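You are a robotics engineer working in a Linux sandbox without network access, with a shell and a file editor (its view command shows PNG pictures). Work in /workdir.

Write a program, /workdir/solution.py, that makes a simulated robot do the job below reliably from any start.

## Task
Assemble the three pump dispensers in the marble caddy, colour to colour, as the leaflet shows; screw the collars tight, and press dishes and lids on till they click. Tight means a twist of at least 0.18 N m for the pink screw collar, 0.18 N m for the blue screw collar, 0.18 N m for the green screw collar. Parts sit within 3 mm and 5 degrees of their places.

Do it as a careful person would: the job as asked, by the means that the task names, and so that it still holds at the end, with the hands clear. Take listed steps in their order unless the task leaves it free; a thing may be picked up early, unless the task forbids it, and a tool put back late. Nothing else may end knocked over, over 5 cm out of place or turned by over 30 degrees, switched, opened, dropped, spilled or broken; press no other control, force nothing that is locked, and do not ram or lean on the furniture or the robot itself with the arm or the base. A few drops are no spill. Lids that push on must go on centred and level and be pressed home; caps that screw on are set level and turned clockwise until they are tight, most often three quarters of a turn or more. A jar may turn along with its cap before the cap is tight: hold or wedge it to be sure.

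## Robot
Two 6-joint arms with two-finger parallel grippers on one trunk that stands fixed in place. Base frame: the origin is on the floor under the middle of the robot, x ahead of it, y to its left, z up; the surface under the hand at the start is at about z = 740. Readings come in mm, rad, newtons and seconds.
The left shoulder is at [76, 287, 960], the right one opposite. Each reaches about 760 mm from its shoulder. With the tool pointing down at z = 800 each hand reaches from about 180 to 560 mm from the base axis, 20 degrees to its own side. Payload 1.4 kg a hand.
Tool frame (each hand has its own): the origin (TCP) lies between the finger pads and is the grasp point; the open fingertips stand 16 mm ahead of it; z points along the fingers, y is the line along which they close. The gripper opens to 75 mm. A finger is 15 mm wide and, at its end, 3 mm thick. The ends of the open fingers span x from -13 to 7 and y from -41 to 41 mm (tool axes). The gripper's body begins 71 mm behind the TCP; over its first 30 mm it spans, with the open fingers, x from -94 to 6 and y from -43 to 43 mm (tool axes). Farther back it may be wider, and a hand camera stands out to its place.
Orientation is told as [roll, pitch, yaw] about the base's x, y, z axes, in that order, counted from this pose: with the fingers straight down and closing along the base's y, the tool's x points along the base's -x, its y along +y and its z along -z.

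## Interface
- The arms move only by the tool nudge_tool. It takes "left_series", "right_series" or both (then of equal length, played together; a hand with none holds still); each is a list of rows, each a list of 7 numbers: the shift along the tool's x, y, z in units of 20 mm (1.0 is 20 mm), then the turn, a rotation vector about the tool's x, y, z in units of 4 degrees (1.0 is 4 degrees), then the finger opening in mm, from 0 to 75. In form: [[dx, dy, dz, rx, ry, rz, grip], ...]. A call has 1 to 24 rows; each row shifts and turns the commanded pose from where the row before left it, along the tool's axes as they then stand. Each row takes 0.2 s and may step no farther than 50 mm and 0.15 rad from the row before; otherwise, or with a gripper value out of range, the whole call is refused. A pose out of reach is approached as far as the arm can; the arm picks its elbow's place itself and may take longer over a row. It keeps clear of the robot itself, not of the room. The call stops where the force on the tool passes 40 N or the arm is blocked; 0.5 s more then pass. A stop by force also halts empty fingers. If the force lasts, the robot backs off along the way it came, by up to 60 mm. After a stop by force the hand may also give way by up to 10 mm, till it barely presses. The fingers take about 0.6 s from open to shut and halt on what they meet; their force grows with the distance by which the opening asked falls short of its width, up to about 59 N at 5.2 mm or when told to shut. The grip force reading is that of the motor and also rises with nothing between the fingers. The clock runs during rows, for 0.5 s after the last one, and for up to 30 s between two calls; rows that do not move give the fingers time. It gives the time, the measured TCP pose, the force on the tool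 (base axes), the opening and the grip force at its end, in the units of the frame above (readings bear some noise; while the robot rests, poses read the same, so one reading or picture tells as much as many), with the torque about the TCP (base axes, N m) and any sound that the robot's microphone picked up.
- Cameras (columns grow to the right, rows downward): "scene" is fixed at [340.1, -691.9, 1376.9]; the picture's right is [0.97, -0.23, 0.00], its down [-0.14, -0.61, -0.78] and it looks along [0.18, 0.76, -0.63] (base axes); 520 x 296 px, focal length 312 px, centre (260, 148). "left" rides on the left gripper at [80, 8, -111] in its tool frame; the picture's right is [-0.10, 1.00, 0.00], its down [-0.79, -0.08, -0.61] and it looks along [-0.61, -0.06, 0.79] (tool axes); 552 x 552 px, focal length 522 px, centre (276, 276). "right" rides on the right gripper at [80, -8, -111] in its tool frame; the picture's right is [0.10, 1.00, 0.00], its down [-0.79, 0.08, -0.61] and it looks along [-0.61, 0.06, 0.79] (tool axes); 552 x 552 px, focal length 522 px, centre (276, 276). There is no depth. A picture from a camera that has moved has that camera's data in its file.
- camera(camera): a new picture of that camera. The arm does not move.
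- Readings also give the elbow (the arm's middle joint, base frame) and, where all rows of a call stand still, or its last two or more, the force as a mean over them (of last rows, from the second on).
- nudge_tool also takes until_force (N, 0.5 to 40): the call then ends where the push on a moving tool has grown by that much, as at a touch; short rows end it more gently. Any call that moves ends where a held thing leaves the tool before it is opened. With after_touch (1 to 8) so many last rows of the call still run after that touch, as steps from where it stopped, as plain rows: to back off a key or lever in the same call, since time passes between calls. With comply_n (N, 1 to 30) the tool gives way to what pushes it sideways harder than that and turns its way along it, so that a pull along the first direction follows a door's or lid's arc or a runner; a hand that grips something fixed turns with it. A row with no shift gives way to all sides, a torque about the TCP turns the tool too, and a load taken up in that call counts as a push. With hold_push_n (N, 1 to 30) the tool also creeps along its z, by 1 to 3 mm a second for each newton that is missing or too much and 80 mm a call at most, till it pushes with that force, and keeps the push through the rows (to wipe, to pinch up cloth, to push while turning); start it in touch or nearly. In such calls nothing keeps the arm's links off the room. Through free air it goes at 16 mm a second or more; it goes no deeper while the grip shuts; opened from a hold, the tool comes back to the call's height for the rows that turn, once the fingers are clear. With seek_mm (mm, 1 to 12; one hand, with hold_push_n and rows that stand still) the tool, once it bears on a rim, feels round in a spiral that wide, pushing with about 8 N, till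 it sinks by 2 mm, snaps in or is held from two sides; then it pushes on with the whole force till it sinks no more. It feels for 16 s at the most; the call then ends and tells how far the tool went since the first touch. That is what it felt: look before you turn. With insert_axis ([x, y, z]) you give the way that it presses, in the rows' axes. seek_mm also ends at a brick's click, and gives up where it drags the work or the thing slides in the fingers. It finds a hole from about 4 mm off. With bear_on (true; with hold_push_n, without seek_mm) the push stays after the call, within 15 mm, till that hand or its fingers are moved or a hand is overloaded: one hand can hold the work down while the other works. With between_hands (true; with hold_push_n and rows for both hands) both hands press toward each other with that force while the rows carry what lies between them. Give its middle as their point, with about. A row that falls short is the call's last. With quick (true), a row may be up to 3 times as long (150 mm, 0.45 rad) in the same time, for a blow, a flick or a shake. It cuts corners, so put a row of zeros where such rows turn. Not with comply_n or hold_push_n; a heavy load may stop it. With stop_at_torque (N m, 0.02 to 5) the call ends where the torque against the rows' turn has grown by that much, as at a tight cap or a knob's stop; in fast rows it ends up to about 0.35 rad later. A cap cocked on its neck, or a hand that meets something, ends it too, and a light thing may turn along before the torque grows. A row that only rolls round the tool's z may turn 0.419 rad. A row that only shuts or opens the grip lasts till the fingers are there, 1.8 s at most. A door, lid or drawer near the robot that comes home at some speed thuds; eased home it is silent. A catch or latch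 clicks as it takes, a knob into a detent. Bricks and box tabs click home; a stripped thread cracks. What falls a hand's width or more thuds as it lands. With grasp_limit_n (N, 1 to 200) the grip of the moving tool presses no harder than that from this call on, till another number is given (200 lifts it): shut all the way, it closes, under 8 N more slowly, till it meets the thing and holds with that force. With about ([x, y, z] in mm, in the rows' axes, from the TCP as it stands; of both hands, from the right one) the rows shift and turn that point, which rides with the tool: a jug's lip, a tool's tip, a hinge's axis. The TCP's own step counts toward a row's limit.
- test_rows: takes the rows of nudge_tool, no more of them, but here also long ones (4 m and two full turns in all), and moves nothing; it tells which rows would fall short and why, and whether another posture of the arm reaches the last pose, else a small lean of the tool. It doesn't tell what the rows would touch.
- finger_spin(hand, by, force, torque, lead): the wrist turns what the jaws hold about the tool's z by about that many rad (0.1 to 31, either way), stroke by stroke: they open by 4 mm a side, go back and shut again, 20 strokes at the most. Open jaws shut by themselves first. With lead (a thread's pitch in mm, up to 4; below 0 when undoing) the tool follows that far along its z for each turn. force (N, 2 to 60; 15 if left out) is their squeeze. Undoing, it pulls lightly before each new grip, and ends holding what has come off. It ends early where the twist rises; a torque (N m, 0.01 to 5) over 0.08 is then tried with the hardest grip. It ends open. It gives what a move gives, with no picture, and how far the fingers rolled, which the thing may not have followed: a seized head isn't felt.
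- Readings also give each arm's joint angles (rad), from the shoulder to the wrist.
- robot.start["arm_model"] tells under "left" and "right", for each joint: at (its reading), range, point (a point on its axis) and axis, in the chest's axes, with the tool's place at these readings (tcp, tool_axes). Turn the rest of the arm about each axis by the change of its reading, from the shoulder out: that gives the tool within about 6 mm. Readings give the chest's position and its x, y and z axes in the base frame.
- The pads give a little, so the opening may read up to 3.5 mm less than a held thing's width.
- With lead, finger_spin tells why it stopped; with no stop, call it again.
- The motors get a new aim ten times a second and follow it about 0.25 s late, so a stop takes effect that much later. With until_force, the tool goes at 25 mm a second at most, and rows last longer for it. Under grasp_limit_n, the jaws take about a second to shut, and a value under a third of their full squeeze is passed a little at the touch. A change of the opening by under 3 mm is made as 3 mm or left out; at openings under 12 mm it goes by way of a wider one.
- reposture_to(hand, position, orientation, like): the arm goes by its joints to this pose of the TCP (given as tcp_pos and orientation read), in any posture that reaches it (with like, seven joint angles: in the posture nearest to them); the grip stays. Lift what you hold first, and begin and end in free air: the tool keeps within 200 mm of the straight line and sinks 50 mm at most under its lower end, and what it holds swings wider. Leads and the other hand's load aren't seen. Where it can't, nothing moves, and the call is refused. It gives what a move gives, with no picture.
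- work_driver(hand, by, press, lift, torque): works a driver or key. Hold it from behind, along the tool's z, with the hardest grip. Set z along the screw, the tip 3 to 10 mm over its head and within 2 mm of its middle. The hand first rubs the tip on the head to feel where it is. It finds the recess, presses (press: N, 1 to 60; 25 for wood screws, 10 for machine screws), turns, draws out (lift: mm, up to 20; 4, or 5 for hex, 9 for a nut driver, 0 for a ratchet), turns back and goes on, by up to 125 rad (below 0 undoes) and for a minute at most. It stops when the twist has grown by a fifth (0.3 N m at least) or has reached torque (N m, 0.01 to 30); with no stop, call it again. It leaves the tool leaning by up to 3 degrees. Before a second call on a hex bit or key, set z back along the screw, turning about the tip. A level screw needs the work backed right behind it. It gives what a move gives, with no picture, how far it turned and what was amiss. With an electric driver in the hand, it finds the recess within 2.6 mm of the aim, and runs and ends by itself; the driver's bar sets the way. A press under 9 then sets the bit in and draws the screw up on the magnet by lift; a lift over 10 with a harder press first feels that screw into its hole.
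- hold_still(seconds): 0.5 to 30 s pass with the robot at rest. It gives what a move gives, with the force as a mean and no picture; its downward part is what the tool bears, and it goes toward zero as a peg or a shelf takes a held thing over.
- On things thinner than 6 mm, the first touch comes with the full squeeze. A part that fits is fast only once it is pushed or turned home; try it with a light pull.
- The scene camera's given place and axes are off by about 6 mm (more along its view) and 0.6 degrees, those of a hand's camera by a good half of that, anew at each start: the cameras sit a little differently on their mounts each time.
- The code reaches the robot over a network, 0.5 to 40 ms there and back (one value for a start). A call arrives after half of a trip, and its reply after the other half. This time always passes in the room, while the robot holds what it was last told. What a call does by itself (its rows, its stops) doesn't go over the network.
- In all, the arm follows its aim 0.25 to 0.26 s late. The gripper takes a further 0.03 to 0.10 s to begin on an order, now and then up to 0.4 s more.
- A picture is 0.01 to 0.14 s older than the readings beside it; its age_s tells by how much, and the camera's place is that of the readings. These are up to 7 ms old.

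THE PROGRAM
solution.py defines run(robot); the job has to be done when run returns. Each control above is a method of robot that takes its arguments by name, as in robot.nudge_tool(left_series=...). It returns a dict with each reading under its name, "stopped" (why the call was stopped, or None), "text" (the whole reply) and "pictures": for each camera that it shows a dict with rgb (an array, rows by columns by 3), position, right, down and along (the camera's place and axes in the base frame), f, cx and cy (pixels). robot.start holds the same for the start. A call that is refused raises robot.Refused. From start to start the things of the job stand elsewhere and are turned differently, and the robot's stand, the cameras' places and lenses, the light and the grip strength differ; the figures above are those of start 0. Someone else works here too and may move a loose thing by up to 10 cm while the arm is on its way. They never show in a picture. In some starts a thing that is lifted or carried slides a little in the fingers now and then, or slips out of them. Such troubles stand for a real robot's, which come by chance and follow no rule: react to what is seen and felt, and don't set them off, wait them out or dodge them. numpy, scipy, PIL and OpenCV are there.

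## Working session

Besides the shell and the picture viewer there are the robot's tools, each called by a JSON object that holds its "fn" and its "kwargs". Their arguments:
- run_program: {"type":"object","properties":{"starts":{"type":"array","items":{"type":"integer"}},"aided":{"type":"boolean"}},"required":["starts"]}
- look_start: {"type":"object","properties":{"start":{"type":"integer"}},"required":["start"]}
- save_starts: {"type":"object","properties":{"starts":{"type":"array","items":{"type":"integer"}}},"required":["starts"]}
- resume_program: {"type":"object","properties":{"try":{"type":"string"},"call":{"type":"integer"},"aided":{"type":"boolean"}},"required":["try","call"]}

Start 0 reads:
clock: 0.0
left_tcp_pos: [249.1, 110.6, 1025.6]
left_orientation: [-0.005, 0.002, -0.004]
left_wrist_force: [0.6, 0.1, 0.1]
left_ft_torque: [0.0, 0.01, 0.01]
left_opening: 75.0
left_grip_force: 0.1
left_joint angles: [0.681, 0.12, 0.0, 1.517, 1.504, 1.566, 0.677]
left_elbow: [100.1, 267.8, 1222.0]
right_tcp_pos: [315.9, -105.8, 963.7]
right_orientation: [0.007, 0.0, 0.003]
right_wrist_force: [-0.6, 0.1, 0.4]
right_ft_torque: [-0.03, 0.0, -0.01]
right_opening: 75.0
right_grip_force: 0.0
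right_joint angles: [0.572, 0.326, 0.0, 1.51, 1.302, 1.566, 0.569]
right_elbow: [148.0, -243.1, 1210.1]
chest position: [0.2, 0.1, 959.9]
chest axes: [[1.0, 0.0, 0.0], [0.0, 1.0, 0.0], [0.0, 0.0, 1.0]]
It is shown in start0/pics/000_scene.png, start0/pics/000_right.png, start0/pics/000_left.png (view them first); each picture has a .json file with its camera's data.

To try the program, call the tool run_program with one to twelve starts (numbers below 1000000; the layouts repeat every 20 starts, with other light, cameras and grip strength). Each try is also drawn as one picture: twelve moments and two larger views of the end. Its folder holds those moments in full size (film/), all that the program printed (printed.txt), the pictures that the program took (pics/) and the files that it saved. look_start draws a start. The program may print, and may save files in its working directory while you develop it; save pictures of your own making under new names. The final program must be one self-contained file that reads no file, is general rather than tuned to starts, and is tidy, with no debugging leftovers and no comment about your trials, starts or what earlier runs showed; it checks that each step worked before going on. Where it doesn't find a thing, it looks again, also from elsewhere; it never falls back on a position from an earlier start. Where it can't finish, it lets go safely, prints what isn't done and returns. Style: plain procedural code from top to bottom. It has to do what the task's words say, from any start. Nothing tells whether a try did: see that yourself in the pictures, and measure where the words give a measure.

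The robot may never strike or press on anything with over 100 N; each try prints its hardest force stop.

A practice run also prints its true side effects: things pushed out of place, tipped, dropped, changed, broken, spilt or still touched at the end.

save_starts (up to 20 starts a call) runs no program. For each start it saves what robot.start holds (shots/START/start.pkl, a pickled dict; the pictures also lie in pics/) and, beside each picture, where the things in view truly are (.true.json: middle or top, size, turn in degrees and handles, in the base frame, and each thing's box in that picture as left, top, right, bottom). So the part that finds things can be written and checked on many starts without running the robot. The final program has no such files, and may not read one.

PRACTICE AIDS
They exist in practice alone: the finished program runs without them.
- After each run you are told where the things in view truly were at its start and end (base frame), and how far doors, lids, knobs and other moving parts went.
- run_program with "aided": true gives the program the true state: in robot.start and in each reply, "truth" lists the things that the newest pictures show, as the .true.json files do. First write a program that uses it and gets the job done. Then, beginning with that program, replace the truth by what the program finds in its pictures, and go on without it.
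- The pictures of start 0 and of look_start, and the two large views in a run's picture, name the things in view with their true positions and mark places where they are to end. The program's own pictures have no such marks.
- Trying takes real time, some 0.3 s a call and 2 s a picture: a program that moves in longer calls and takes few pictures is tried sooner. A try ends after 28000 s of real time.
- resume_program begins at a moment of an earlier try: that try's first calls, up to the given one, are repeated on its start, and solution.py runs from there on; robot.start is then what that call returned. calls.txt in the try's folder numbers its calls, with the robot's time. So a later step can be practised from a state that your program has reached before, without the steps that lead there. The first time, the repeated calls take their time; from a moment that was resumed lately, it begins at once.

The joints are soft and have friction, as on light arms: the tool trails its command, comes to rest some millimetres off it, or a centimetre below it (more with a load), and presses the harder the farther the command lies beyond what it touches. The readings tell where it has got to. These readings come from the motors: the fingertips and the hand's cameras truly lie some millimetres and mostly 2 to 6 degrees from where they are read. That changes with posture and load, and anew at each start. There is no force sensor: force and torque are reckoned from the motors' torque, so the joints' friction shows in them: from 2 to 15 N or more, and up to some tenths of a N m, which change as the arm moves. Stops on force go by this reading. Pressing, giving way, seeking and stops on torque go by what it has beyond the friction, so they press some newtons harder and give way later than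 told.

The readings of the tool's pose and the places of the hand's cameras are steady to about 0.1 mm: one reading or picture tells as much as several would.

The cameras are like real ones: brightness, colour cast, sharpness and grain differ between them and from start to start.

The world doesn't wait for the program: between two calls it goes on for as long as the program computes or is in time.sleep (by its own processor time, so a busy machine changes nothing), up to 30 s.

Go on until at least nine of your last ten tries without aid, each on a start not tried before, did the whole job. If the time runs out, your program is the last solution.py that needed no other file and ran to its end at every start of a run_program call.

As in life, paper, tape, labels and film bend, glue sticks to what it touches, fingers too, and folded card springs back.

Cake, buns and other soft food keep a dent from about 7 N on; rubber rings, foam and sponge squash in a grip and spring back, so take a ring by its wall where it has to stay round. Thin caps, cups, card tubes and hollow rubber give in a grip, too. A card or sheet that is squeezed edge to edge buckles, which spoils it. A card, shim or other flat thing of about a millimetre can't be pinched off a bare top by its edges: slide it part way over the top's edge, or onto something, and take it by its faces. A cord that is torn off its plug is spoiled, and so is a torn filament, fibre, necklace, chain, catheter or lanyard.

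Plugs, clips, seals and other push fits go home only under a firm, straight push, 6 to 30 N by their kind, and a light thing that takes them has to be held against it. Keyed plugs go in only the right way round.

```bash
cd /workdir; ls -laR . | head -50; nproc; free -g; python3 -c "import numpy, scipy, cv2; print(numpy.__version__, scipy.__version__, cv2.__version__)"; python3 --version
```

```text
.:
total 16
drwxr-xr-x  4 agent agent 4096 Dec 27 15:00 .
drwxr-xr-x 22 root  root  4096 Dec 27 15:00 ..
drwxr-xr-x  2 agent agent 4096 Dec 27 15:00 pics
drwxr-xr-x  3 agent agent 4096 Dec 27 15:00 start0

./pics:
total 8
drwxr-xr-x 2 agent agent 4096 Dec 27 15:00 .
drwxr-xr-x 4 agent agent 4096 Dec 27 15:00 ..

./start0:
total 12
drwxr-xr-x 3 agent agent 4096 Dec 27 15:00 .
drwxr-xr-x 4 agent agent 4096 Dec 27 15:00 ..
drwxr-xr-x 2 agent agent 4096 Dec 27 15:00 pics

./start0/pics:
total 916
drwxr-xr-x 2 agent agent   4096 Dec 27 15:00 .
drwxr-xr-x 3 agent agent   4096 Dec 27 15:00 ..
-rw-r--r-- 1 agent agent    198 Jan  1  1970 000_left.json
-rw-r--r-- 1 agent agent 325081 Jan  1  1970 000_left.png
-rw-r--r-- 1 agent agent    193 Jan  1  1970 000_right.json
-rw-r--r-- 1 agent agent 326522 Jan  1  1970 000_right.png
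-rw-r--r-- 1 agent agent    196 Jan  1  1970 000_scene.json
-rw-r--r-- 1 agent agent 259081 Jan  1  1970 000_scene.png
2
               total        used        free      shared  buff/cache   available
Mem:               3           0           3           0           0           3
Swap:              0           0           0
2.3.5 1.16.1 4.12.0
Python 3.13.15
```

View /workdir/start0/pics/000_scene.png

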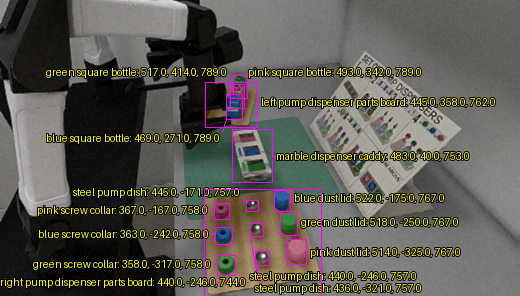

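View /workdir/start0/pics/000_right.png

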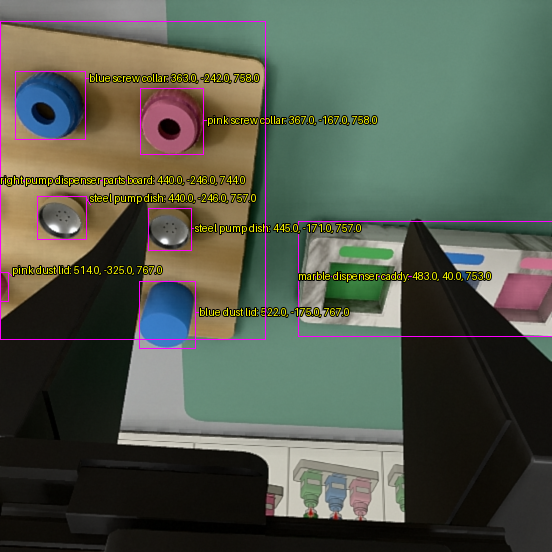

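View /workdir/start0/pics/000_left.png

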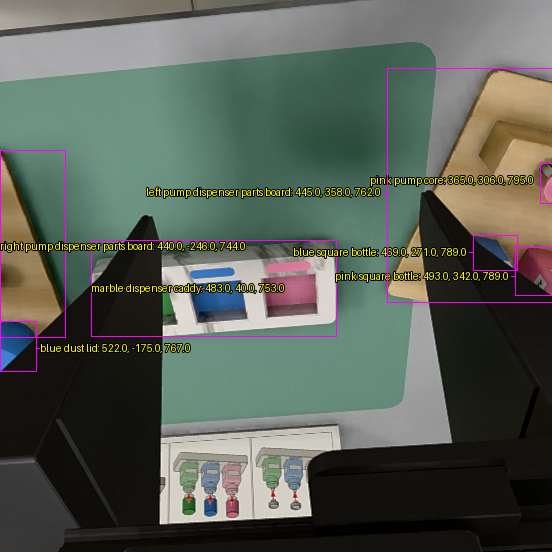

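{"fn": "save_starts", "kwargs": {"starts": [0,1,2,3,4,5,6,7,8,9,10,11,12,13,14,15,16,17,18,19]}}

```text
shots/0: start.pkl, pics/000_scene.true.json, pics/000_right.true.json, pics/000_left.true.json
shots/1: start.pkl, pics/000_scene.true.json, pics/000_right.true.json, pics/000_left.true.json
shots/2: start.pkl, pics/000_scene.true.json, pics/000_right.true.json, pics/000_left.true.json
shots/3: start.pkl, pics/000_scene.true.json, pics/000_right.true.json, pics/000_left.true.json
shots/4: start.pkl, pics/000_scene.true.json, pics/000_right.true.json, pics/000_left.true.json
shots/5: start.pkl, pics/000_scene.true.json, pics/000_right.true.json, pics/000_left.true.json
shots/6: start.pkl, pics/000_scene.true.json, pics/000_right.true.json, pics/000_left.true.json
shots/7: start.pkl, pics/000_scene.true.json, pics/000_right.true.json, pics/000_left.true.json
shots/8: start.pkl, pics/000_scene.true.json, pics/000_right.true.json, pics/000_left.true.json
shots/9: start.pkl, pics/000_scene.true.json, pics/000_right.true.json, pics/000_left.true.json
shots/10: start.pkl, pics/000_scene.true.json, pics/000_right.true.json, pics/000_left.true.json
shots/11: start.pkl, pics/000_scene.true.json, pics/000_right.true.json, pics/000_left.true.json
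shots/12: start.pkl, pics/000_scene.true.json, pics/000_right.true.json, pics/000_left.true.json
shots/13: start.pkl, pics/000_scene.true.json, pics/000_right.true.json, pics/000_left.true.json
shots/14: start.pkl, pics/000_scene.true.json, pics/000_right.true.json, pics/000_left.true.json
shots/15: start.pkl, pics/000_scene.true.json, pics/000_right.true.json, pics/000_left.true.json
shots/16: start.pkl, pics/000_scene.true.json, pics/000_right.true.json, pics/000_left.true.json
shots/17: start.pkl, pics/000_scene.true.json, pics/000_right.true.json, pics/000_left.true.json
shots/18: start.pkl, pics/000_scene.true.json, pics/000_right.true.json, pics/000_left.true.json
shots/19: start.pkl, pics/000_scene.true.json, pics/000_right.true.json, pics/000_left.true.json
```

```bash
cd /workdir; cat start0/pics/*.json; ls -R shots | head -40
```

```text
{"position": [169.1, 118.4, 1136.7], "right": [0.1017, 0.9948, -0.0044], "down": [0.7879, -0.0778, 0.6108], "along": [0.6074, -0.0655, -0.7918], "f": 522.0, "cx": 276.0, "cy": 276.0, "age_s": 0.089}{"position": [236.4, -113.5, 1074.5], "right": [-0.1, 0.995, 0.0075], "down": [0.7869, 0.0744, 0.6127], "along": [0.6089, 0.0671, -0.7904], "f": 522.0, "cx": 276.0, "cy": 276.0, "age_s": 0.102}{"position": [340.1, -691.9, 1376.9], "right": [0.974, -0.2267, 0.0], "down": [-0.1421, -0.6103, -0.7794], "along": [0.1767, 0.7591, -0.6266], "f": 311.6, "cx": 260.0, "cy": 148.0, "age_s": 0.075}shots:
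0
1
10
11
12
13
14
15
16
17
18
19
2
3
4
5
6
7
8
9

shots/0:
pics
start.pkl

shots/0/pics:
000_left.json
000_left.png
000_left.true.json
000_right.json
000_right.png
000_right.true.json
000_scene.json
000_scene.png
000_scene.true.json

shots/1:
pics
start.pkl
```

```bash
cd /workdir; cat shots/0/pics/000_scene.true.json; echo; cat shots/0/pics/000_left.true.json; echo; python3 -c "
import pickle
s=pickle.load(open('shots/0/start.pkl','rb'))
for k,v in s.items():
    if k=='pictures':
        for c,p in v.items(): print(c,{a:(b if a!='rgb' else b.shape) for a,b in p.items()})
    else: print(k,v)
"
```

```text
{"time_s": 0.0, "things": [{"name": "marble dispenser caddy", "centre": [483.0, 40.0, 753.0], "size": [220.0, 84.0, 26.0], "yaw": -90.0, "tilt": 0, "foot_top_z": [740.0, 766.0], "box": [232, 129, 272, 182]}, {"name": "pink square bottle", "centre": [493.0, 342.0, 789.0], "size": [48.0, 48.0, 82.0], "yaw": -108.0, "tilt": 0, "foot_top_z": [748.0, 830.0], "box": [230, 84, 244, 108]}, {"name": "pink pump core", "centre": [365.0, 306.0, 795.0], "size": [26.0, 26.0, 90.0], "yaw": -108.0, "tilt": 0, "foot_top_z": [750.0, 840.0]}, {"name": "blue square bottle", "centre": [469.0, 271.0, 789.0], "size": [48.0, 48.0, 82.0], "yaw": -108.0, "tilt": 0, "foot_top_z": [748.0, 830.0], "box": [226, 94, 242, 119]}, {"name": "green square bottle", "centre": [517.0, 414.0, 789.0], "size": [48.0, 48.0, 82.0], "yaw": -108.0, "tilt": 0, "foot_top_z": [748.0, 830.0], "box": [233, 75, 247, 98]}, {"name": "pink screw collar", "centre": [367.0, -167.0, 758.0], "size": [38.0, 38.0, 20.0], "yaw": -93.0, "tilt": 0, "foot_top_z": [748.0, 768.0], "box": [214, 203, 229, 219]}, {"name": "steel pump dish", "centre": [445.0, -171.0, 757.0], "size": [29.0, 29.0, 18.0], "yaw": -93.0, "tilt": 0, "foot_top_z":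 [748.0, 766.0], "box": [246, 200, 258, 211]}, {"name": "pink dust lid", "centre": [514.0, -325.0, 767.0], "size": [38.0, 38.0, 38.0], "yaw": -93.0, "tilt": 0, "foot_top_z": [748.0, 786.0], "box": [287, 239, 306, 264]}, {"name": "blue screw collar", "centre": [363.0, -242.0, 758.0], "size": [38.0, 38.0, 20.0], "yaw": -93.0, "tilt": 0, "foot_top_z": [748.0, 768.0], "box": [215, 227, 232, 244]}, {"name": "steel pump dish", "centre": [440.0, -246.0, 757.0], "size": [29.0, 29.0, 18.0], "yaw": -93.0, "tilt": 0, "foot_top_z": [748.0, 766.0], "box": [250, 223, 263, 236]}, {"name": "blue dust lid", "centre": [522.0, -175.0, 767.0], "size": [38.0, 38.0, 38.0], "yaw": -93.0, "tilt": 0, "foot_top_z": [748.0, 786.0], "box": [274, 190, 290, 211]}, {"name": "green screw collar", "centre": [358.0, -317.0, 758.0], "size": [38.0, 38.0, 20.0], "yaw": -93.0, "tilt": 0, "foot_top_z": [748.0, 768.0], "box": [217, 255, 235, 275]}, {"name": "steel pump dish", "centre": [436.0, -321.0, 757.0], "size": [29.0, 29.0, 18.0], "yaw": -93.0, "tilt": 0, "foot_top_z": [748.0, 766.0], "box": [255, 251, 269, 265]}, {"name": "green dust lid", "centre": [518.0, -250.0, 767.0], "size": [38.0, 38.0, 38.0], "yaw": -93.0, "tilt": 0, "foot_top_z": [748.0, 786.0], "box": [280, 213, 297, 235]}, {"name": "right pump dispenser parts board", "centre": [440.0, -246.0, 744.0], "size": [260.0, 240.0, 8.0], "yaw": -93.0, "tilt": 0, "foot_top_z": [740.0, 748.0], "box": [204, 189, 321, 296]}, {"name": "left pump dispenser parts board", "centre": [445.0, 358.0, 762.0], "size": [260.0, 220.0, 44.0], "yaw": -108.0, "tilt": 0, "foot_top_z": [740.0, 784.0], "box": [205, 82, 257, 127]}]}
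{"time_s": 0.0, "things": [{"name": "marble dispenser caddy", "centre": [483.0, 40.0, 753.0], "size": [220.0, 84.0, 26.0], "yaw": -90.0, "tilt": 0, "foot_top_z": [740.0, 766.0], "box": [91, 240, 336, 336]}, {"name": "pink square bottle", "centre": [493.0, 342.0, 789.0], "size": [48.0, 48.0, 82.0], "yaw": -108.0, "tilt": 0, "foot_top_z": [748.0, 830.0], "box": [515, 247, 552, 295]}, {"name": "pink pump core", "centre": [365.0, 306.0, 795.0], "size": [26.0, 26.0, 90.0], "yaw": -108.0, "tilt": 0, "foot_top_z": [750.0, 840.0], "box": [540, 163, 552, 203]}, {"name": "blue square bottle", "centre": [469.0, 271.0, 789.0], "size": [48.0, 48.0, 82.0], "yaw": -108.0, "tilt": 0, "foot_top_z": [748.0, 830.0], "box": [473, 235, 517, 270]}, {"name": "green square bottle", "centre": [517.0, 414.0, 789.0], "size": [48.0, 48.0, 82.0], "yaw": -108.0, "tilt": 0, "foot_top_z": [748.0, 830.0]}, {"name": "pink screw collar", "centre": [367.0, -167.0, 758.0], "size": [38.0, 38.0, 20.0], "yaw": -93.0, "tilt": 0, "foot_top_z": [748.0, 768.0]}, {"name": "steel pump dish", "centre": [445.0, -171.0, 757.0], "size": [29.0, 29.0, 18.0], "yaw": -93.0, "tilt": 0, "foot_top_z": [748.0, 766.0]}, {"name": "pink dust lid", "centre": [514.0, -325.0, 767.0], "size": [38.0, 38.0, 38.0], "yaw": -93.0, "tilt": 0, "foot_top_z": [748.0, 786.0]}, {"name": "blue screw collar", "centre": [363.0, -242.0, 758.0], "size": [38.0, 38.0, 20.0], "yaw": -93.0, "tilt": 0, "foot_top_z": [748.0, 768.0]}, {"name": "steel pump dish", "centre": [440.0, -246.0, 757.0], "size": [29.0, 29.0, 18.0], "yaw": -93.0, "tilt": 0, "foot_top_z": [748.0, 766.0]}, {"name": "blue dust lid", "centre": [522.0, -175.0, 767.0], "size": [38.0, 38.0, 38.0], "yaw": -93.0, "tilt": 0, "foot_top_z": [748.0, 786.0], "box": [0, 321, 36, 371]}, {"name": "green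 screw collar", "centre": [358.0, -317.0, 758.0], "size": [38.0, 38.0, 20.0], "yaw": -93.0, "tilt": 0, "foot_top_z": [748.0, 768.0]}, {"name": "steel pump dish", "centre": [436.0, -321.0, 757.0], "size": [29.0, 29.0, 18.0], "yaw": -93.0, "tilt": 0, "foot_top_z": [748.0, 766.0]}, {"name": "green dust lid", "centre": [518.0, -250.0, 767.0], "size": [38.0, 38.0, 38.0], "yaw": -93.0, "tilt": 0, "foot_top_z": [748.0, 786.0]}, {"name": "right pump dispenser parts board", "centre": [440.0, -246.0, 744.0], "size": [260.0, 240.0, 8.0], "yaw": -93.0, "tilt": 0, "foot_top_z": [740.0, 748.0], "box": [0, 150, 65, 337]}, {"name": "left pump dispenser parts board", "centre": [445.0, 358.0, 762.0], "size": [260.0, 220.0, 44.0], "yaw": -108.0, "tilt": 0, "foot_top_z": [740.0, 784.0], "box": [387, 68, 552, 302]}]}
stopped None
text clock: 0.0
left_tcp_pos: [249.1, 110.6, 1025.6]
left_orientation: [-0.005, 0.002, -0.004]
left_wrist_force: [0.6, 0.1, 0.1]
left_ft_torque: [0.0, 0.01, 0.01]
left_opening: 75.0
left_grip_force: 0.1
left_joint angles: [0.681, 0.12, 0.0, 1.517, 1.504, 1.566, 0.677]
left_elbow: [100.1, 267.8, 1222.0]
right_tcp_pos: [315.9, -105.8, 963.7]
right_orientation: [0.007, 0.0, 0.003]
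right_wrist_force: [-0.6, 0.1, 0.4]
right_ft_torque: [-0.03, 0.0, -0.01]
right_opening: 75.0
right_grip_force: 0.0
right_joint angles: [0.572, 0.326, 0.0, 1.51, 1.302, 1.566, 0.569]
right_elbow: [148.0, -243.1, 1210.1]
chest position: [0.2, 0.1, 959.9]
chest axes: [[1.0, 0.0, 0.0], [0.0, 1.0, 0.0], [0.0, 0.0, 1.0]]
clock 0.0
left_tcp_pos [249.1, 110.6, 1025.6]
left_orientation [-0.005, 0.002, -0.004]
left_wrist_force [0.6, 0.1, 0.1]
left_ft_torque [0.0, 0.01, 0.01]
left_opening 75.0
left_grip_force 0.1
left_joint angles [0.681, 0.12, 0.0, 1.517, 1.504, 1.566, 0.677]
left_elbow [100.1, 267.8, 1222.0]
right_tcp_pos [315.9, -105.8, 963.7]
right_orientation [0.007, 0.0, 0.003]
right_wrist_force [-0.6, 0.1, 0.4]
right_ft_torque [-0.03, 0.0, -0.01]
right_opening 75.0
right_grip_force 0.0
right_joint angles [0.572, 0.326, 0.0, 1.51, 1.302, 1.566, 0.569]
right_elbow [148.0, -243.1, 1210.1]
chest position [0.2, 0.1, 959.9]
chest axes [[1.0, 0.0, 0.0], [0.0, 1.0, 0.0], [0.0, 0.0, 1.0]]
scene {'position': array([ 340.1, -691.9, 1376.9]), 'right': array([ 0.974 , -0.2267,  0.    ]), 'down': array([-0.1421, -0.6103, -0.7794]), 'along': array([ 0.1767,  0.7591, -0.6266]), 'f': 311.6, 'cx': 260.0, 'cy': 148.0, 'age_s': 0.075, 'rgb': (296, 520, 3)}
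right {'position': array([ 236.4, -113.5, 1074.5]), 'right': array([-0.1   ,  0.995 ,  0.0075]), 'down': array([0.7869, 0.0744, 0.6127]), 'along': array([ 0.6089,  0.0671, -0.7904]), 'f': 522.0, 'cx': 276.0, 'cy': 276.0, 'age_s': 0.102, 'rgb': (552, 552, 3)}
left {'position': array([ 169.1,  118.4, 1136.7]), 'right': array([ 0.1017,  0.9948, -0.0044]), 'down': array([ 0.7879, -0.0778,  0.6108]), 'along': array([ 0.6074, -0.0655, -0.7918]), 'f': 522.0, 'cx': 276.0, 'cy': 276.0, 'age_s': 0.089, 'rgb': (552, 552, 3)}
arm_model {'left': {'at': [0.68015, 0.1199, 0.0, 1.51634, 1.5036, 1.56556, 0.67684], 'range': [[-2.58309, 3.01942], [-1.53589, 2.05949], [0.0, 0.0], [0.03491, 3.05433], [-1.53589, 1.53589], [0.03491, 3.10669], [-2.05949, 2.05949]], 'point': [[60.0, 300.0, -40.9], [75.5, 287.4, 0.0], [75.5, 287.4, 0.0], [100.1, 267.6, 262.1], [293.2, 111.3, 306.0], [324.0, 86.4, 232.0], [293.2, 111.1, 196.7]], 'axis': [[0.0, 0.0, -1.0], [0.6289, 0.7775, 0.0], [0.0, 0.0, 0.0], [0.6289, 0.7775, 0.0], [0.6289, 0.7775, 0.0], [0.7775, -0.6289, 0.0017], [0.002, 0.0052, 1.0]], 'slides': [False, False, False, False, False, False, False], 'tcp': [249.0, 110.6, 65.7], 'tool_axes': [[-1.0, 0.0033, 0.002], [0.0033, 1.0, -0.0052], [-0.002, -0.0052, -1.0]]}, 'right': {'at': [0.57282, 0.32568, 0.0, 1.50988, 1.30271, 1.56539, 0.56968], 'range': [[-2.58309, 3.01942], [-1.53589, 2.05949], [0.0, 0.0], [0.03491, 3.05433], [-1.53589, 1.53589], [0.03491, 3.10669], [-2.05949, 2.05949]], 'point': [[60.0, -300.0, -40.9], [76.8, -289.1, 0.0], [76.8, -289.1, 0.0], [147.8, -243.4, 250.1], [359.7, -106.7, 243.9], [393.1, -85.2, 170.1], [359.9, -106.4, 134.6]], 'axis': [[0.0, 0.0, 1.0], [-0.542, 0.8404, 0.0], [0.0, 0.0, 0.0], [-0.542, 0.8404, 0.0], [-0.542, 0.8404, 0.0], [-0.8404, -0.542, -0.0034], [-0.0001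, 0.0063, -1.0]], 'slides': [False, False, False, False, False, False, False], 'tcp': [315.9, -105.7, 3.6], 'tool_axes': [[-1.0, -0.0032, 0.0], [-0.0032, 1.0, 0.0063], [-0.0001, 0.0063, -1.0]]}}
```

```bash
cd /workdir; python3 -c "
from PIL import Image
ims=[Image.open(f'shots/{i}/pics/000_scene.png') for i in range(20)]
print([i.size for i in ims])
for k in range(2):
    W=Image.new('RGB',(520*3,296*4))
    for j,im in enumerate(ims[k*12:k*12+12]): W.paste(im,(520*(j%3),296*(j//3)))
    W.save(f'/tmp/sc{k}.png')
ims[0].resize((1560,888),Image.LANCZOS).save('/tmp/s0.png')
"
```

```text
[(520, 296), (520, 296), (520, 296), (520, 296), (520, 296), (520, 296), (520, 296), (520, 296), (520, 296), (520, 296), (520, 296), (520, 296), (520, 296), (520, 296), (520, 296), (520, 296), (520, 296), (520, 296), (520, 296), (520, 296)]
```

View /tmp/sc0.png

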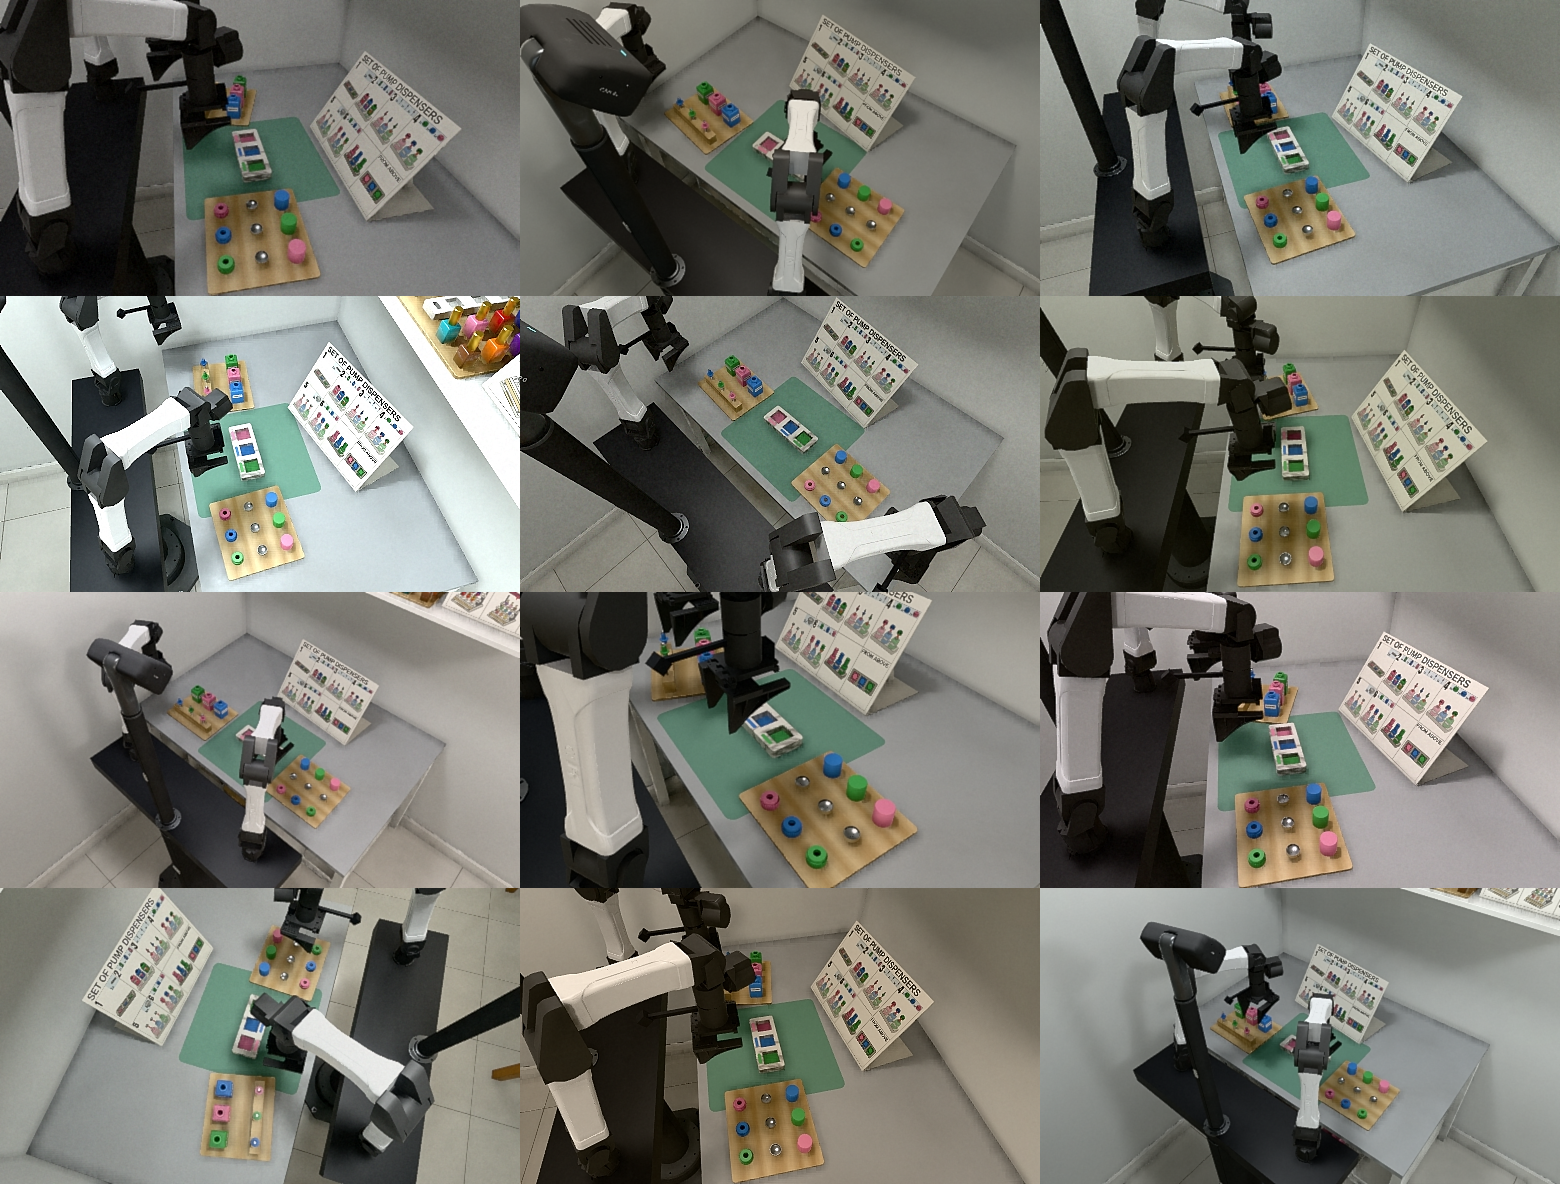

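View /tmp/s0.png

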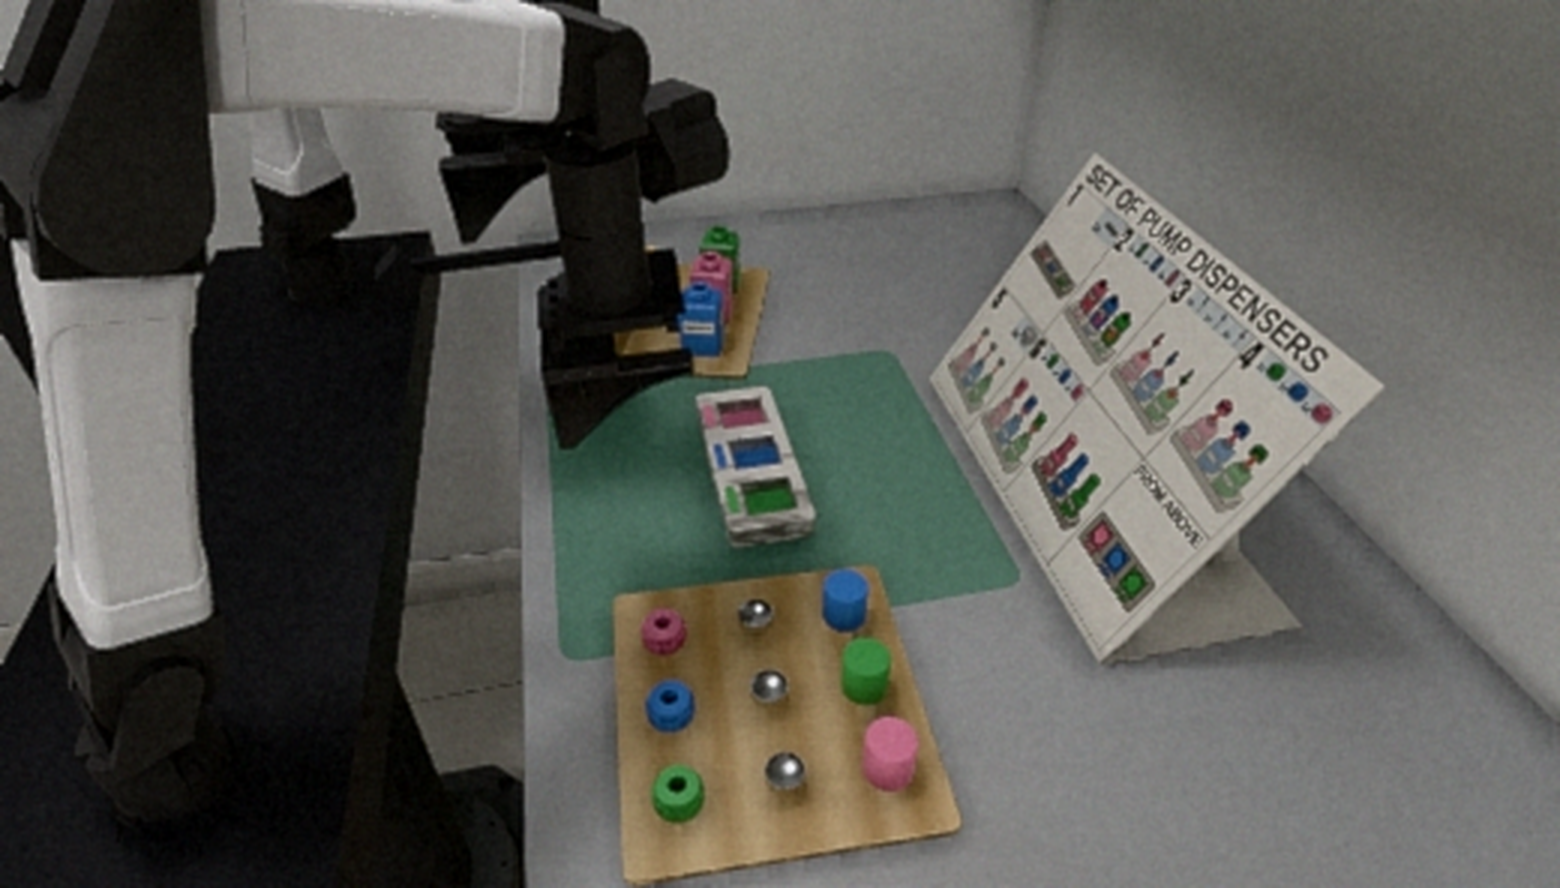

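```bash
cd /workdir; python3 -c "
import json,pickle
for i in range(20):
    T={}
    for c in ['scene','left','right']:
        for t in json.load(open(f'shots/{i}/pics/000_{c}.true.json'))['things']:
            T[(t['name'],tuple(t['centre']))]=t
    s=pickle.load(open(f'shots/{i}/start.pkl','rb'))
    print(i, 'L',s['left_tcp_pos'],s['left_orientation'],'R',s['right_tcp_pos'],s['right_orientation'],s['chest position'])
    o=[]
    for k in sorted(T):
        t=T[k]; n=t['name'].split()
        o.append(n[0][:3]+'_'+n[-1][:4]+str([int(x) for x in t['centre']]).replace(' ','')+str(int(t['yaw'])))
    print('    ',' '.join(o))
"
```

```text
0 L [249.1, 110.6, 1025.6] [-0.005, 0.002, -0.004] R [315.9, -105.8, 963.7] [0.007, 0.0, 0.003] [0.2, 0.1, 959.9]
     blu_lid[522,-175,767]-93 blu_coll[363,-242,758]-93 blu_bott[469,271,789]-108 gre_lid[518,-250,767]-93 gre_coll[358,-317,758]-93 gre_bott[517,414,789]-108 lef_boar[445,358,762]-108 mar_cadd[483,40,753]-90 pin_lid[514,-325,767]-93 pin_core[365,306,795]-108 pin_coll[367,-167,758]-93 pin_bott[493,342,789]-108 rig_boar[440,-246,744]-93 ste_dish[436,-321,757]-93 ste_dish[440,-246,757]-93 ste_dish[445,-171,757]-93
1 L [261.6, 460.0, 988.7] [0.014, -0.004, 0.002] R [317.1, -104.3, 964.0] [0.009, -0.004, 0.003] [-0.0, 0.0, 960.0]
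     blu_lid[521,-177,767]-90 blu_core[401,453,795]-98 blu_coll[365,-252,758]-90 blu_bott[489,289,789]-98 gre_lid[521,-252,767]-90 gre_core[391,378,795]-98 gre_coll[365,-327,758]-90 gre_bott[510,437,789]-98 mar_cadd[483,40,753]-90 pin_lid[521,-327,767]-90 pin_core[380,304,795]-98 pin_coll[365,-177,758]-90 pin_bott[500,363,789]-98 ste_dish[443,-327,757]-90 ste_dish[443,-252,757]-90 ste_dish[443,-177,757]-90
2 L [351.7, 179.0, 963.7] [-0.005, 0.0, 0.002] R [302.5, -139.0, 963.5] [0.003, 0.002, 0.005] [-0.0, 0.0, 959.9]
     blu_lid[497,-166,767]-87 blu_coll[346,-250,758]-87 blu_bott[494,291,789]-89 gre_lid[502,-241,767]-87 gre_coll[351,-325,758]-87 lef_boar[443,366,762]-89 mar_cadd[483,40,753]-90 pin_lid[506,-316,767]-87 pin_core[384,290,795]-89 pin_coll[342,-175,758]-87 pin_bott[493,366,789]-89 rig_boar[424,-245,744]-87 ste_dish[420,-170,757]-87 ste_dish[424,-245,757]-87 ste_dish[428,-320,757]-87
3 L [262.4, 462.9, 964.7] [0.014, 0.0, 0.005] R [306.7, -127.2, 1002.9] [-0.01, 0.01, 0.007] [0.1, 0.0, 960.0]
     blu_lid[519,-171,767]-87 blu_core[407,449,795]-95 blu_coll[367,-255,758]-87 blu_bott[504,290,789]-95 gre_lid[523,-246,767]-87 gre_core[401,374,795]-95 gre_coll[371,-330,758]-87 gre_bott[516,440,789]-95 mar_cadd[483,40,753]-90 pin_lid[527,-321,767]-87 pin_core[395,299,795]-95 pin_coll[363,-180,758]-87 pin_bott[510,365,789]-95 ste_dish[441,-176,757]-87 ste_dish[445,-250,757]-87 ste_dish[449,-325,757]-87
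4 L [265.1, 461.5, 962.4] [0.014, 0.001, 0.001] R [258.8, -463.5, 1009.0] [-0.016, -0.002, -0.002] [0.0, -0.1, 960.0]
     blu_lid[522,-178,767]-93 blu_core[413,431,795]-93 blu_coll[363,-245,758]-93 blu_bott[514,275,789]-93 gre_lid[518,-253,767]-93 gre_core[409,356,795]-93 gre_coll[359,-320,758]-93 gre_bott[523,425,789]-93 mar_cadd[483,40,753]-90 pin_lid[515,-328,767]-93 pin_core[404,282,795]-93 pin_coll[366,-170,758]-93 pin_bott[518,350,789]-93 ste_dish[437,-324,757]-93 ste_dish[440,-249,757]-93 ste_dish[444,-174,757]-93
5 L [308.9, 124.7, 963.8] [-0.007, 0.0, -0.004] R [348.7, -179.5, 964.6] [-0.002, 0.014, 0.004] [-0.1, -0.2, 960.1]
     blu_lid[521,-177,767]-90 blu_coll[365,-252,758]-90 blu_bott[520,304,789]-76 gre_lid[521,-252,767]-90 gre_coll[365,-327,758]-90 gre_bott[484,449,789]-76 lef_boar[453,364,762]-76 mar_cadd[483,40,753]-90 pin_lid[521,-327,767]-90 pin_core[413,277,795]-76 pin_coll[365,-177,758]-90 pin_bott[502,377,789]-76 rig_boar[443,-252,744]-90 ste_dish[443,-327,757]-90 ste_dish[443,-252,757]-90 ste_dish[443,-177,757]-90
6 L [261.7, 460.1, 1005.7] [0.015, -0.002, 0.002] R [305.4, -133.5, 963.6] [0.005, -0.002, 0.005] [0.1, -0.1, 960.0]
     blu_lid[521,-177,767]-90 blu_core[386,443,795]-89 blu_coll[365,-252,758]-90 blu_bott[497,294,789]-89 gre_lid[521,-252,767]-90 gre_core[387,368,795]-89 gre_coll[365,-327,758]-90 gre_bott[496,444,789]-89 mar_cadd[483,40,753]-90 pin_lid[521,-327,767]-90 pin_core[387,293,795]-89 pin_coll[365,-177,758]-90 pin_bott[497,369,789]-89 ste_dish[443,-327,757]-90 ste_dish[443,-252,757]-90 ste_dish[443,-177,757]-90
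7 L [347.4, 186.6, 963.5] [-0.005, 0.0, 0.0] R [308.6, -125.6, 963.8] [0.009, 0.0, 0.002] [0.0, 0.2, 960.0]
     blu_lid[521,-177,767]-90 blu_core[409,466,795]-110 blu_coll[365,-252,758]-90 blu_bott[462,288,789]-110 gre_lid[521,-252,767]-90 gre_core[384,395,795]-110 gre_coll[365,-327,758]-90 gre_bott[513,429,789]-110 mar_cadd[483,40,753]-90 pin_lid[521,-327,767]-90 pin_core[359,325,795]-110 pin_coll[365,-177,758]-90 pin_bott[487,358,789]-110 ste_dish[443,-327,757]-90 ste_dish[443,-252,757]-90 ste_dish[443,-177,757]-90
8 L [255.2, 95.7, 1009.4] [-0.007, 0.0, -0.004] R [314.8, -111.0, 963.9] [0.01, -0.004, 0.004] [0.1, -0.1, 959.9]
     blu_lid[521,-177,767]-90 blu_coll[365,-252,758]-90 blu_bott[465,245,789]-109 gre_lid[521,-252,767]-90 gre_coll[365,-327,758]-90 gre_bott[515,387,789]-109 lef_boar[443,333,762]-109 mar_cadd[483,40,753]-90 pin_lid[521,-327,767]-90 pin_core[361,282,795]-109 pin_coll[365,-177,758]-90 pin_bott[490,316,789]-109 rig_boar[443,-252,744]-90 ste_dish[443,-327,757]-90 ste_dish[443,-252,757]-90 ste_dish[443,-177,757]-90
9 L [302.2, 143.2, 963.6] [0.0, -0.005, -0.004] R [363.2, -211.2, 963.2] [0.004, 0.009, 0.002] [0.2, 0.0, 959.9]
     blu_lid[506,-176,767]-93 blu_core[365,401,795]-78 blu_coll[346,-242,758]-93 blu_bott[504,278,789]-78 gre_lid[502,-251,767]-93 gre_core[380,328,795]-78 gre_coll[342,-317,758]-93 gre_bott[472,425,789]-78 mar_cadd[483,40,753]-90 pin_lid[497,-326,767]-93 pin_core[396,255,795]-78 pin_coll[350,-167,758]-93 pin_bott[488,351,789]-78 ste_dish[419,-322,757]-93 ste_dish[424,-247,757]-93 ste_dish[428,-172,757]-93
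10 L [297.2, 151.6, 1013.6] [-0.003, 0.002, 0.0] R [307.7, -127.6, 1005.5] [0.005, 0.001, 0.004] [-0.1, 0.0, 959.9]
     blu_lid[524,-170,767]-90 blu_coll[368,-244,758]-90 blu_bott[488,292,789]-99 gre_lid[524,-245,767]-90 gre_coll[367,-319,758]-90 gre_bott[513,440,789]-99 lef_boar[451,375,762]-99 mar_cadd[483,40,753]-90 pin_lid[523,-320,767]-90 pin_core[380,310,795]-99 pin_coll[368,-169,758]-90 pin_bott[500,366,789]-99 rig_boar[446,-244,744]-90 ste_dish[445,-319,757]-90 ste_dish[446,-244,757]-90 ste_dish[446,-169,757]-90
11 L [299.0, 148.5, 1025.4] [-0.007, 0.0, 0.0] R [308.7, -125.4, 963.9] [0.007, 0.001, 0.002] [-0.1, 0.0, 959.8]
     blu_lid[521,-177,767]-90 blu_coll[365,-252,758]-90 blu_bott[491,279,789]-91 gre_lid[521,-252,767]-90 gre_core[382,356,795]-91 gre_coll[365,-327,758]-90 gre_bott[493,429,789]-91 mar_cadd[483,40,753]-90 pin_lid[521,-327,767]-90 pin_core[381,281,795]-91 pin_coll[365,-177,758]-90 pin_bott[492,354,789]-91 rig_boar[443,-252,744]-90 ste_dish[443,-327,757]-90 ste_dish[443,-252,757]-90 ste_dish[443,-177,757]-90
12 L [310.6, 119.8, 963.6] [-0.005, 0.002, -0.004] R [307.8, -126.8, 963.9] [0.007, 0.0, 0.002] [-0.2, -0.1, 960.0]
     blu_lid[479,-170,767]-86 blu_coll[328,-255,758]-86 blu_bott[495,262,789]-99 gre_lid[483,-245,767]-86 gre_core[399,353,795]-99 gre_coll[332,-329,758]-86 gre_bott[519,410,789]-99 mar_cadd[483,40,753]-90 pin_lid[488,-320,767]-86 pin_core[386,279,795]-99 pin_coll[323,-180,758]-86 pin_bott[507,336,789]-99 rig_boar[406,-250,744]-86 ste_dish[401,-175,757]-86 ste_dish[406,-250,757]-86 ste_dish[410,-325,757]-86
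13 L [346.2, 189.7, 963.5] [0.003, -0.002, -0.002] R [318.0, -102.8, 963.7] [0.0, -0.005, 0.005] [0.1, 0.2, 960.1]
     blu_lid[515,-169,767]-91 blu_coll[358,-242,758]-91 blu_bott[507,314,789]-89 gre_lid[514,-244,767]-91 gre_core[395,387,795]-89 gre_coll[357,-317,758]-91 lef_boar[455,388,762]-89 mar_cadd[483,40,753]-90 pin_lid[513,-319,767]-91 pin_core[397,312,795]-89 pin_coll[359,-167,758]-91 pin_bott[505,389,789]-89 rig_boar[436,-243,744]-91 ste_dish[435,-318,757]-91 ste_dish[436,-243,757]-91 ste_dish[437,-168,757]-91
14 L [298.8, 147.3, 1022.8] [-0.003, 0.002, -0.003] R [310.7, -123.8, 1002.9] [0.0, -0.005, 0.005] [-0.2, -0.0, 960.1]
     blu_lid[523,-177,767]-91 blu_coll[366,-248,758]-91 blu_bott[517,312,789]-80 gre_lid[522,-252,767]-91 gre_coll[364,-323,758]-91 gre_bott[490,460,789]-80 lef_boar[454,377,762]-80 mar_cadd[483,40,753]-90 pin_lid[520,-327,767]-91 pin_core[408,292,795]-80 pin_coll[367,-173,758]-91 pin_bott[503,386,789]-80 rig_boar[444,-250,744]-91 ste_dish[442,-325,757]-91 ste_dish[444,-250,757]-91 ste_dish[445,-175,757]-91
15 L [294.9, 151.2, 962.7] [0.006, 0.017, -0.005] R [260.6, -462.4, 1022.2] [-0.016, 0.0, -0.003] [0.0, -0.0, 960.1]
     blu_lid[506,-177,767]-89 blu_core[394,447,795]-94 blu_coll[351,-254,758]-89 blu_bott[495,291,789]-94 gre_lid[507,-252,767]-89 gre_core[389,372,795]-94 gre_coll[352,-329,758]-89 gre_bott[504,441,789]-94 mar_cadd[483,40,753]-90 pin_lid[508,-327,767]-89 pin_core[385,298,795]-94 pin_coll[350,-179,758]-89 pin_bott[499,366,789]-94 ste_dish[428,-178,757]-89 ste_dish[429,-253,757]-89 ste_dish[430,-328,757]-89
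16 L [301.4, 145.3, 963.2] [0.002, -0.002, 0.0] R [300.2, -144.2, 1001.5] [0.005, 0.002, 0.005] [-0.1, 0.0, 960.0]
     blu_lid[490,-177,767]-93 blu_core[413,472,795]-104 blu_coll[331,-245,758]-93 blu_bott[482,299,789]-104 gre_lid[487,-252,767]-93 gre_core[394,399,795]-104 gre_coll[328,-320,758]-93 gre_bott[519,444,789]-104 mar_cadd[483,40,753]-90 pin_lid[483,-327,767]-93 pin_core[375,326,795]-104 pin_coll[335,-170,758]-93 pin_bott[501,372,789]-104 ste_dish[405,-324,757]-93 ste_dish[409,-249,757]-93 ste_dish[412,-174,757]-93
17 L [315.2, 108.2, 963.9] [-0.007, 0.0, -0.004] R [263.5, -464.1, 993.6] [-0.014, 0.0, -0.005] [-0.1, -0.1, 960.0]
     blu_lid[511,-179,767]-94 blu_core[387,449,795]-85 blu_coll[349,-242,758]-94 blu_bott[509,309,789]-85 gre_lid[505,-253,767]-94 gre_core[393,374,795]-85 gre_coll[344,-316,758]-94 gre_bott[496,459,789]-85 mar_cadd[483,40,753]-90 pin_lid[499,-328,767]-94 pin_core[400,300,795]-85 pin_coll[355,-167,758]-94 pin_bott[503,384,789]-85 ste_dish[422,-322,757]-94 ste_dish[427,-247,757]-94 ste_dish[433,-173,757]-94
18 L [303.2, 142.3, 963.8] [-0.002, -0.007, -0.002] R [260.7, -468.5, 1012.6] [-0.016, -0.002, 0.0] [0.1, -0.1, 960.0]
     blu_lid[521,-177,767]-90 blu_core[388,420,795]-90 blu_coll[365,-252,758]-90 blu_bott[498,270,789]-90 gre_lid[521,-252,767]-90 gre_core[388,345,795]-90 gre_coll[365,-327,758]-90 gre_bott[498,420,789]-90 mar_cadd[483,40,753]-90 pin_lid[521,-327,767]-90 pin_core[388,270,795]-90 pin_coll[365,-177,758]-90 pin_bott[498,345,789]-90 ste_dish[443,-327,757]-90 ste_dish[443,-252,757]-90 ste_dish[443,-177,757]-90
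19 L [297.3, 152.2, 984.9] [-0.005, 0.0, 0.0] R [314.0, -110.0, 963.4] [0.005, 0.003, 0.005] [0.2, -0.1, 960.0]
     blu_lid[514,-174,767]-92 blu_coll[355,-243,758]-92 blu_bott[485,271,789]-99 gre_lid[511,-249,767]-92 gre_coll[352,-318,758]-92 gre_bott[510,419,789]-99 lef_boar[448,353,762]-99 mar_cadd[483,40,753]-90 pin_lid[508,-324,767]-92 pin_core[377,289,795]-99 pin_coll[358,-168,758]-92 pin_bott[498,345,789]-99 rig_boar[433,-246,744]-92 ste_dish[430,-321,757]-92 ste_dish[433,-246,757]-92 ste_dish[436,-171,757]-92
```

{"fn": "look_start", "kwargs": {"start": 9}}

```text
clock: 0.0
left_tcp_pos: [302.2, 143.2, 963.6]
left_orientation: [0.0, -0.005, -0.004]
left_wrist_force: [-0.4, -0.1, -0.2]
left_ft_torque: [-0.02, 0.01, 0.01]
left_opening: 75.1
left_grip_force: 0.1
left_joint angles: [0.503, 0.204, 0.0, 1.663, 1.269, 1.573, 0.499]
left_elbow: [123.9, 265.0, 1219.1]
right_tcp_pos: [363.2, -211.2, 963.2]
right_orientation: [0.004, 0.009, 0.002]
right_wrist_force: [0.4, -0.3, 0.3]
right_ft_torque: [0.0, -0.02, 0.01]
right_opening: 75.1
right_grip_force: 0.1
right_joint angles: [0.25, 0.339, 0.0, 1.494, 1.316, 1.566, 0.246]
right_elbow: [165.1, -272.8, 1209.1]
chest position: [0.2, 0.0, 959.9]
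chest axes: [[1.0, 0.0, 0.0], [0.0, 1.0, 0.0], [0.0, 0.0, 1.0]]
pictures: runs/002_start9/pics/000_scene.png, runs/002_start9/pics/000_right.png, runs/002_start9/pics/000_left.png
```

View /workdir/runs/002_start9/pics/000_scene.png

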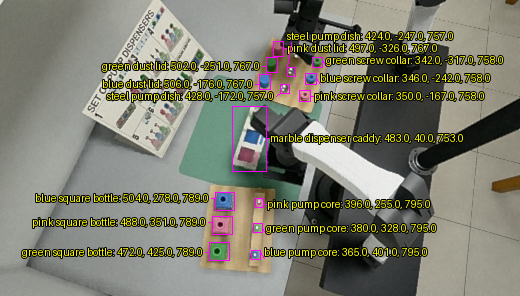

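```bash
cd /workdir; python3 -c "
from PIL import Image
ims=[Image.open(f'shots/{i}/pics/000_left.png') for i in [1,3,4,6]]+[Image.open(f'shots/{i}/pics/000_right.png') for i in [9,4]]
W=Image.new('RGB',(552*3,552*2))
for j,im in enumerate(ims): W.paste(im,(552*(j%3),552*(j//3)))
W.save(f'/tmp/a.png')
"
```

```text
(no output)
```

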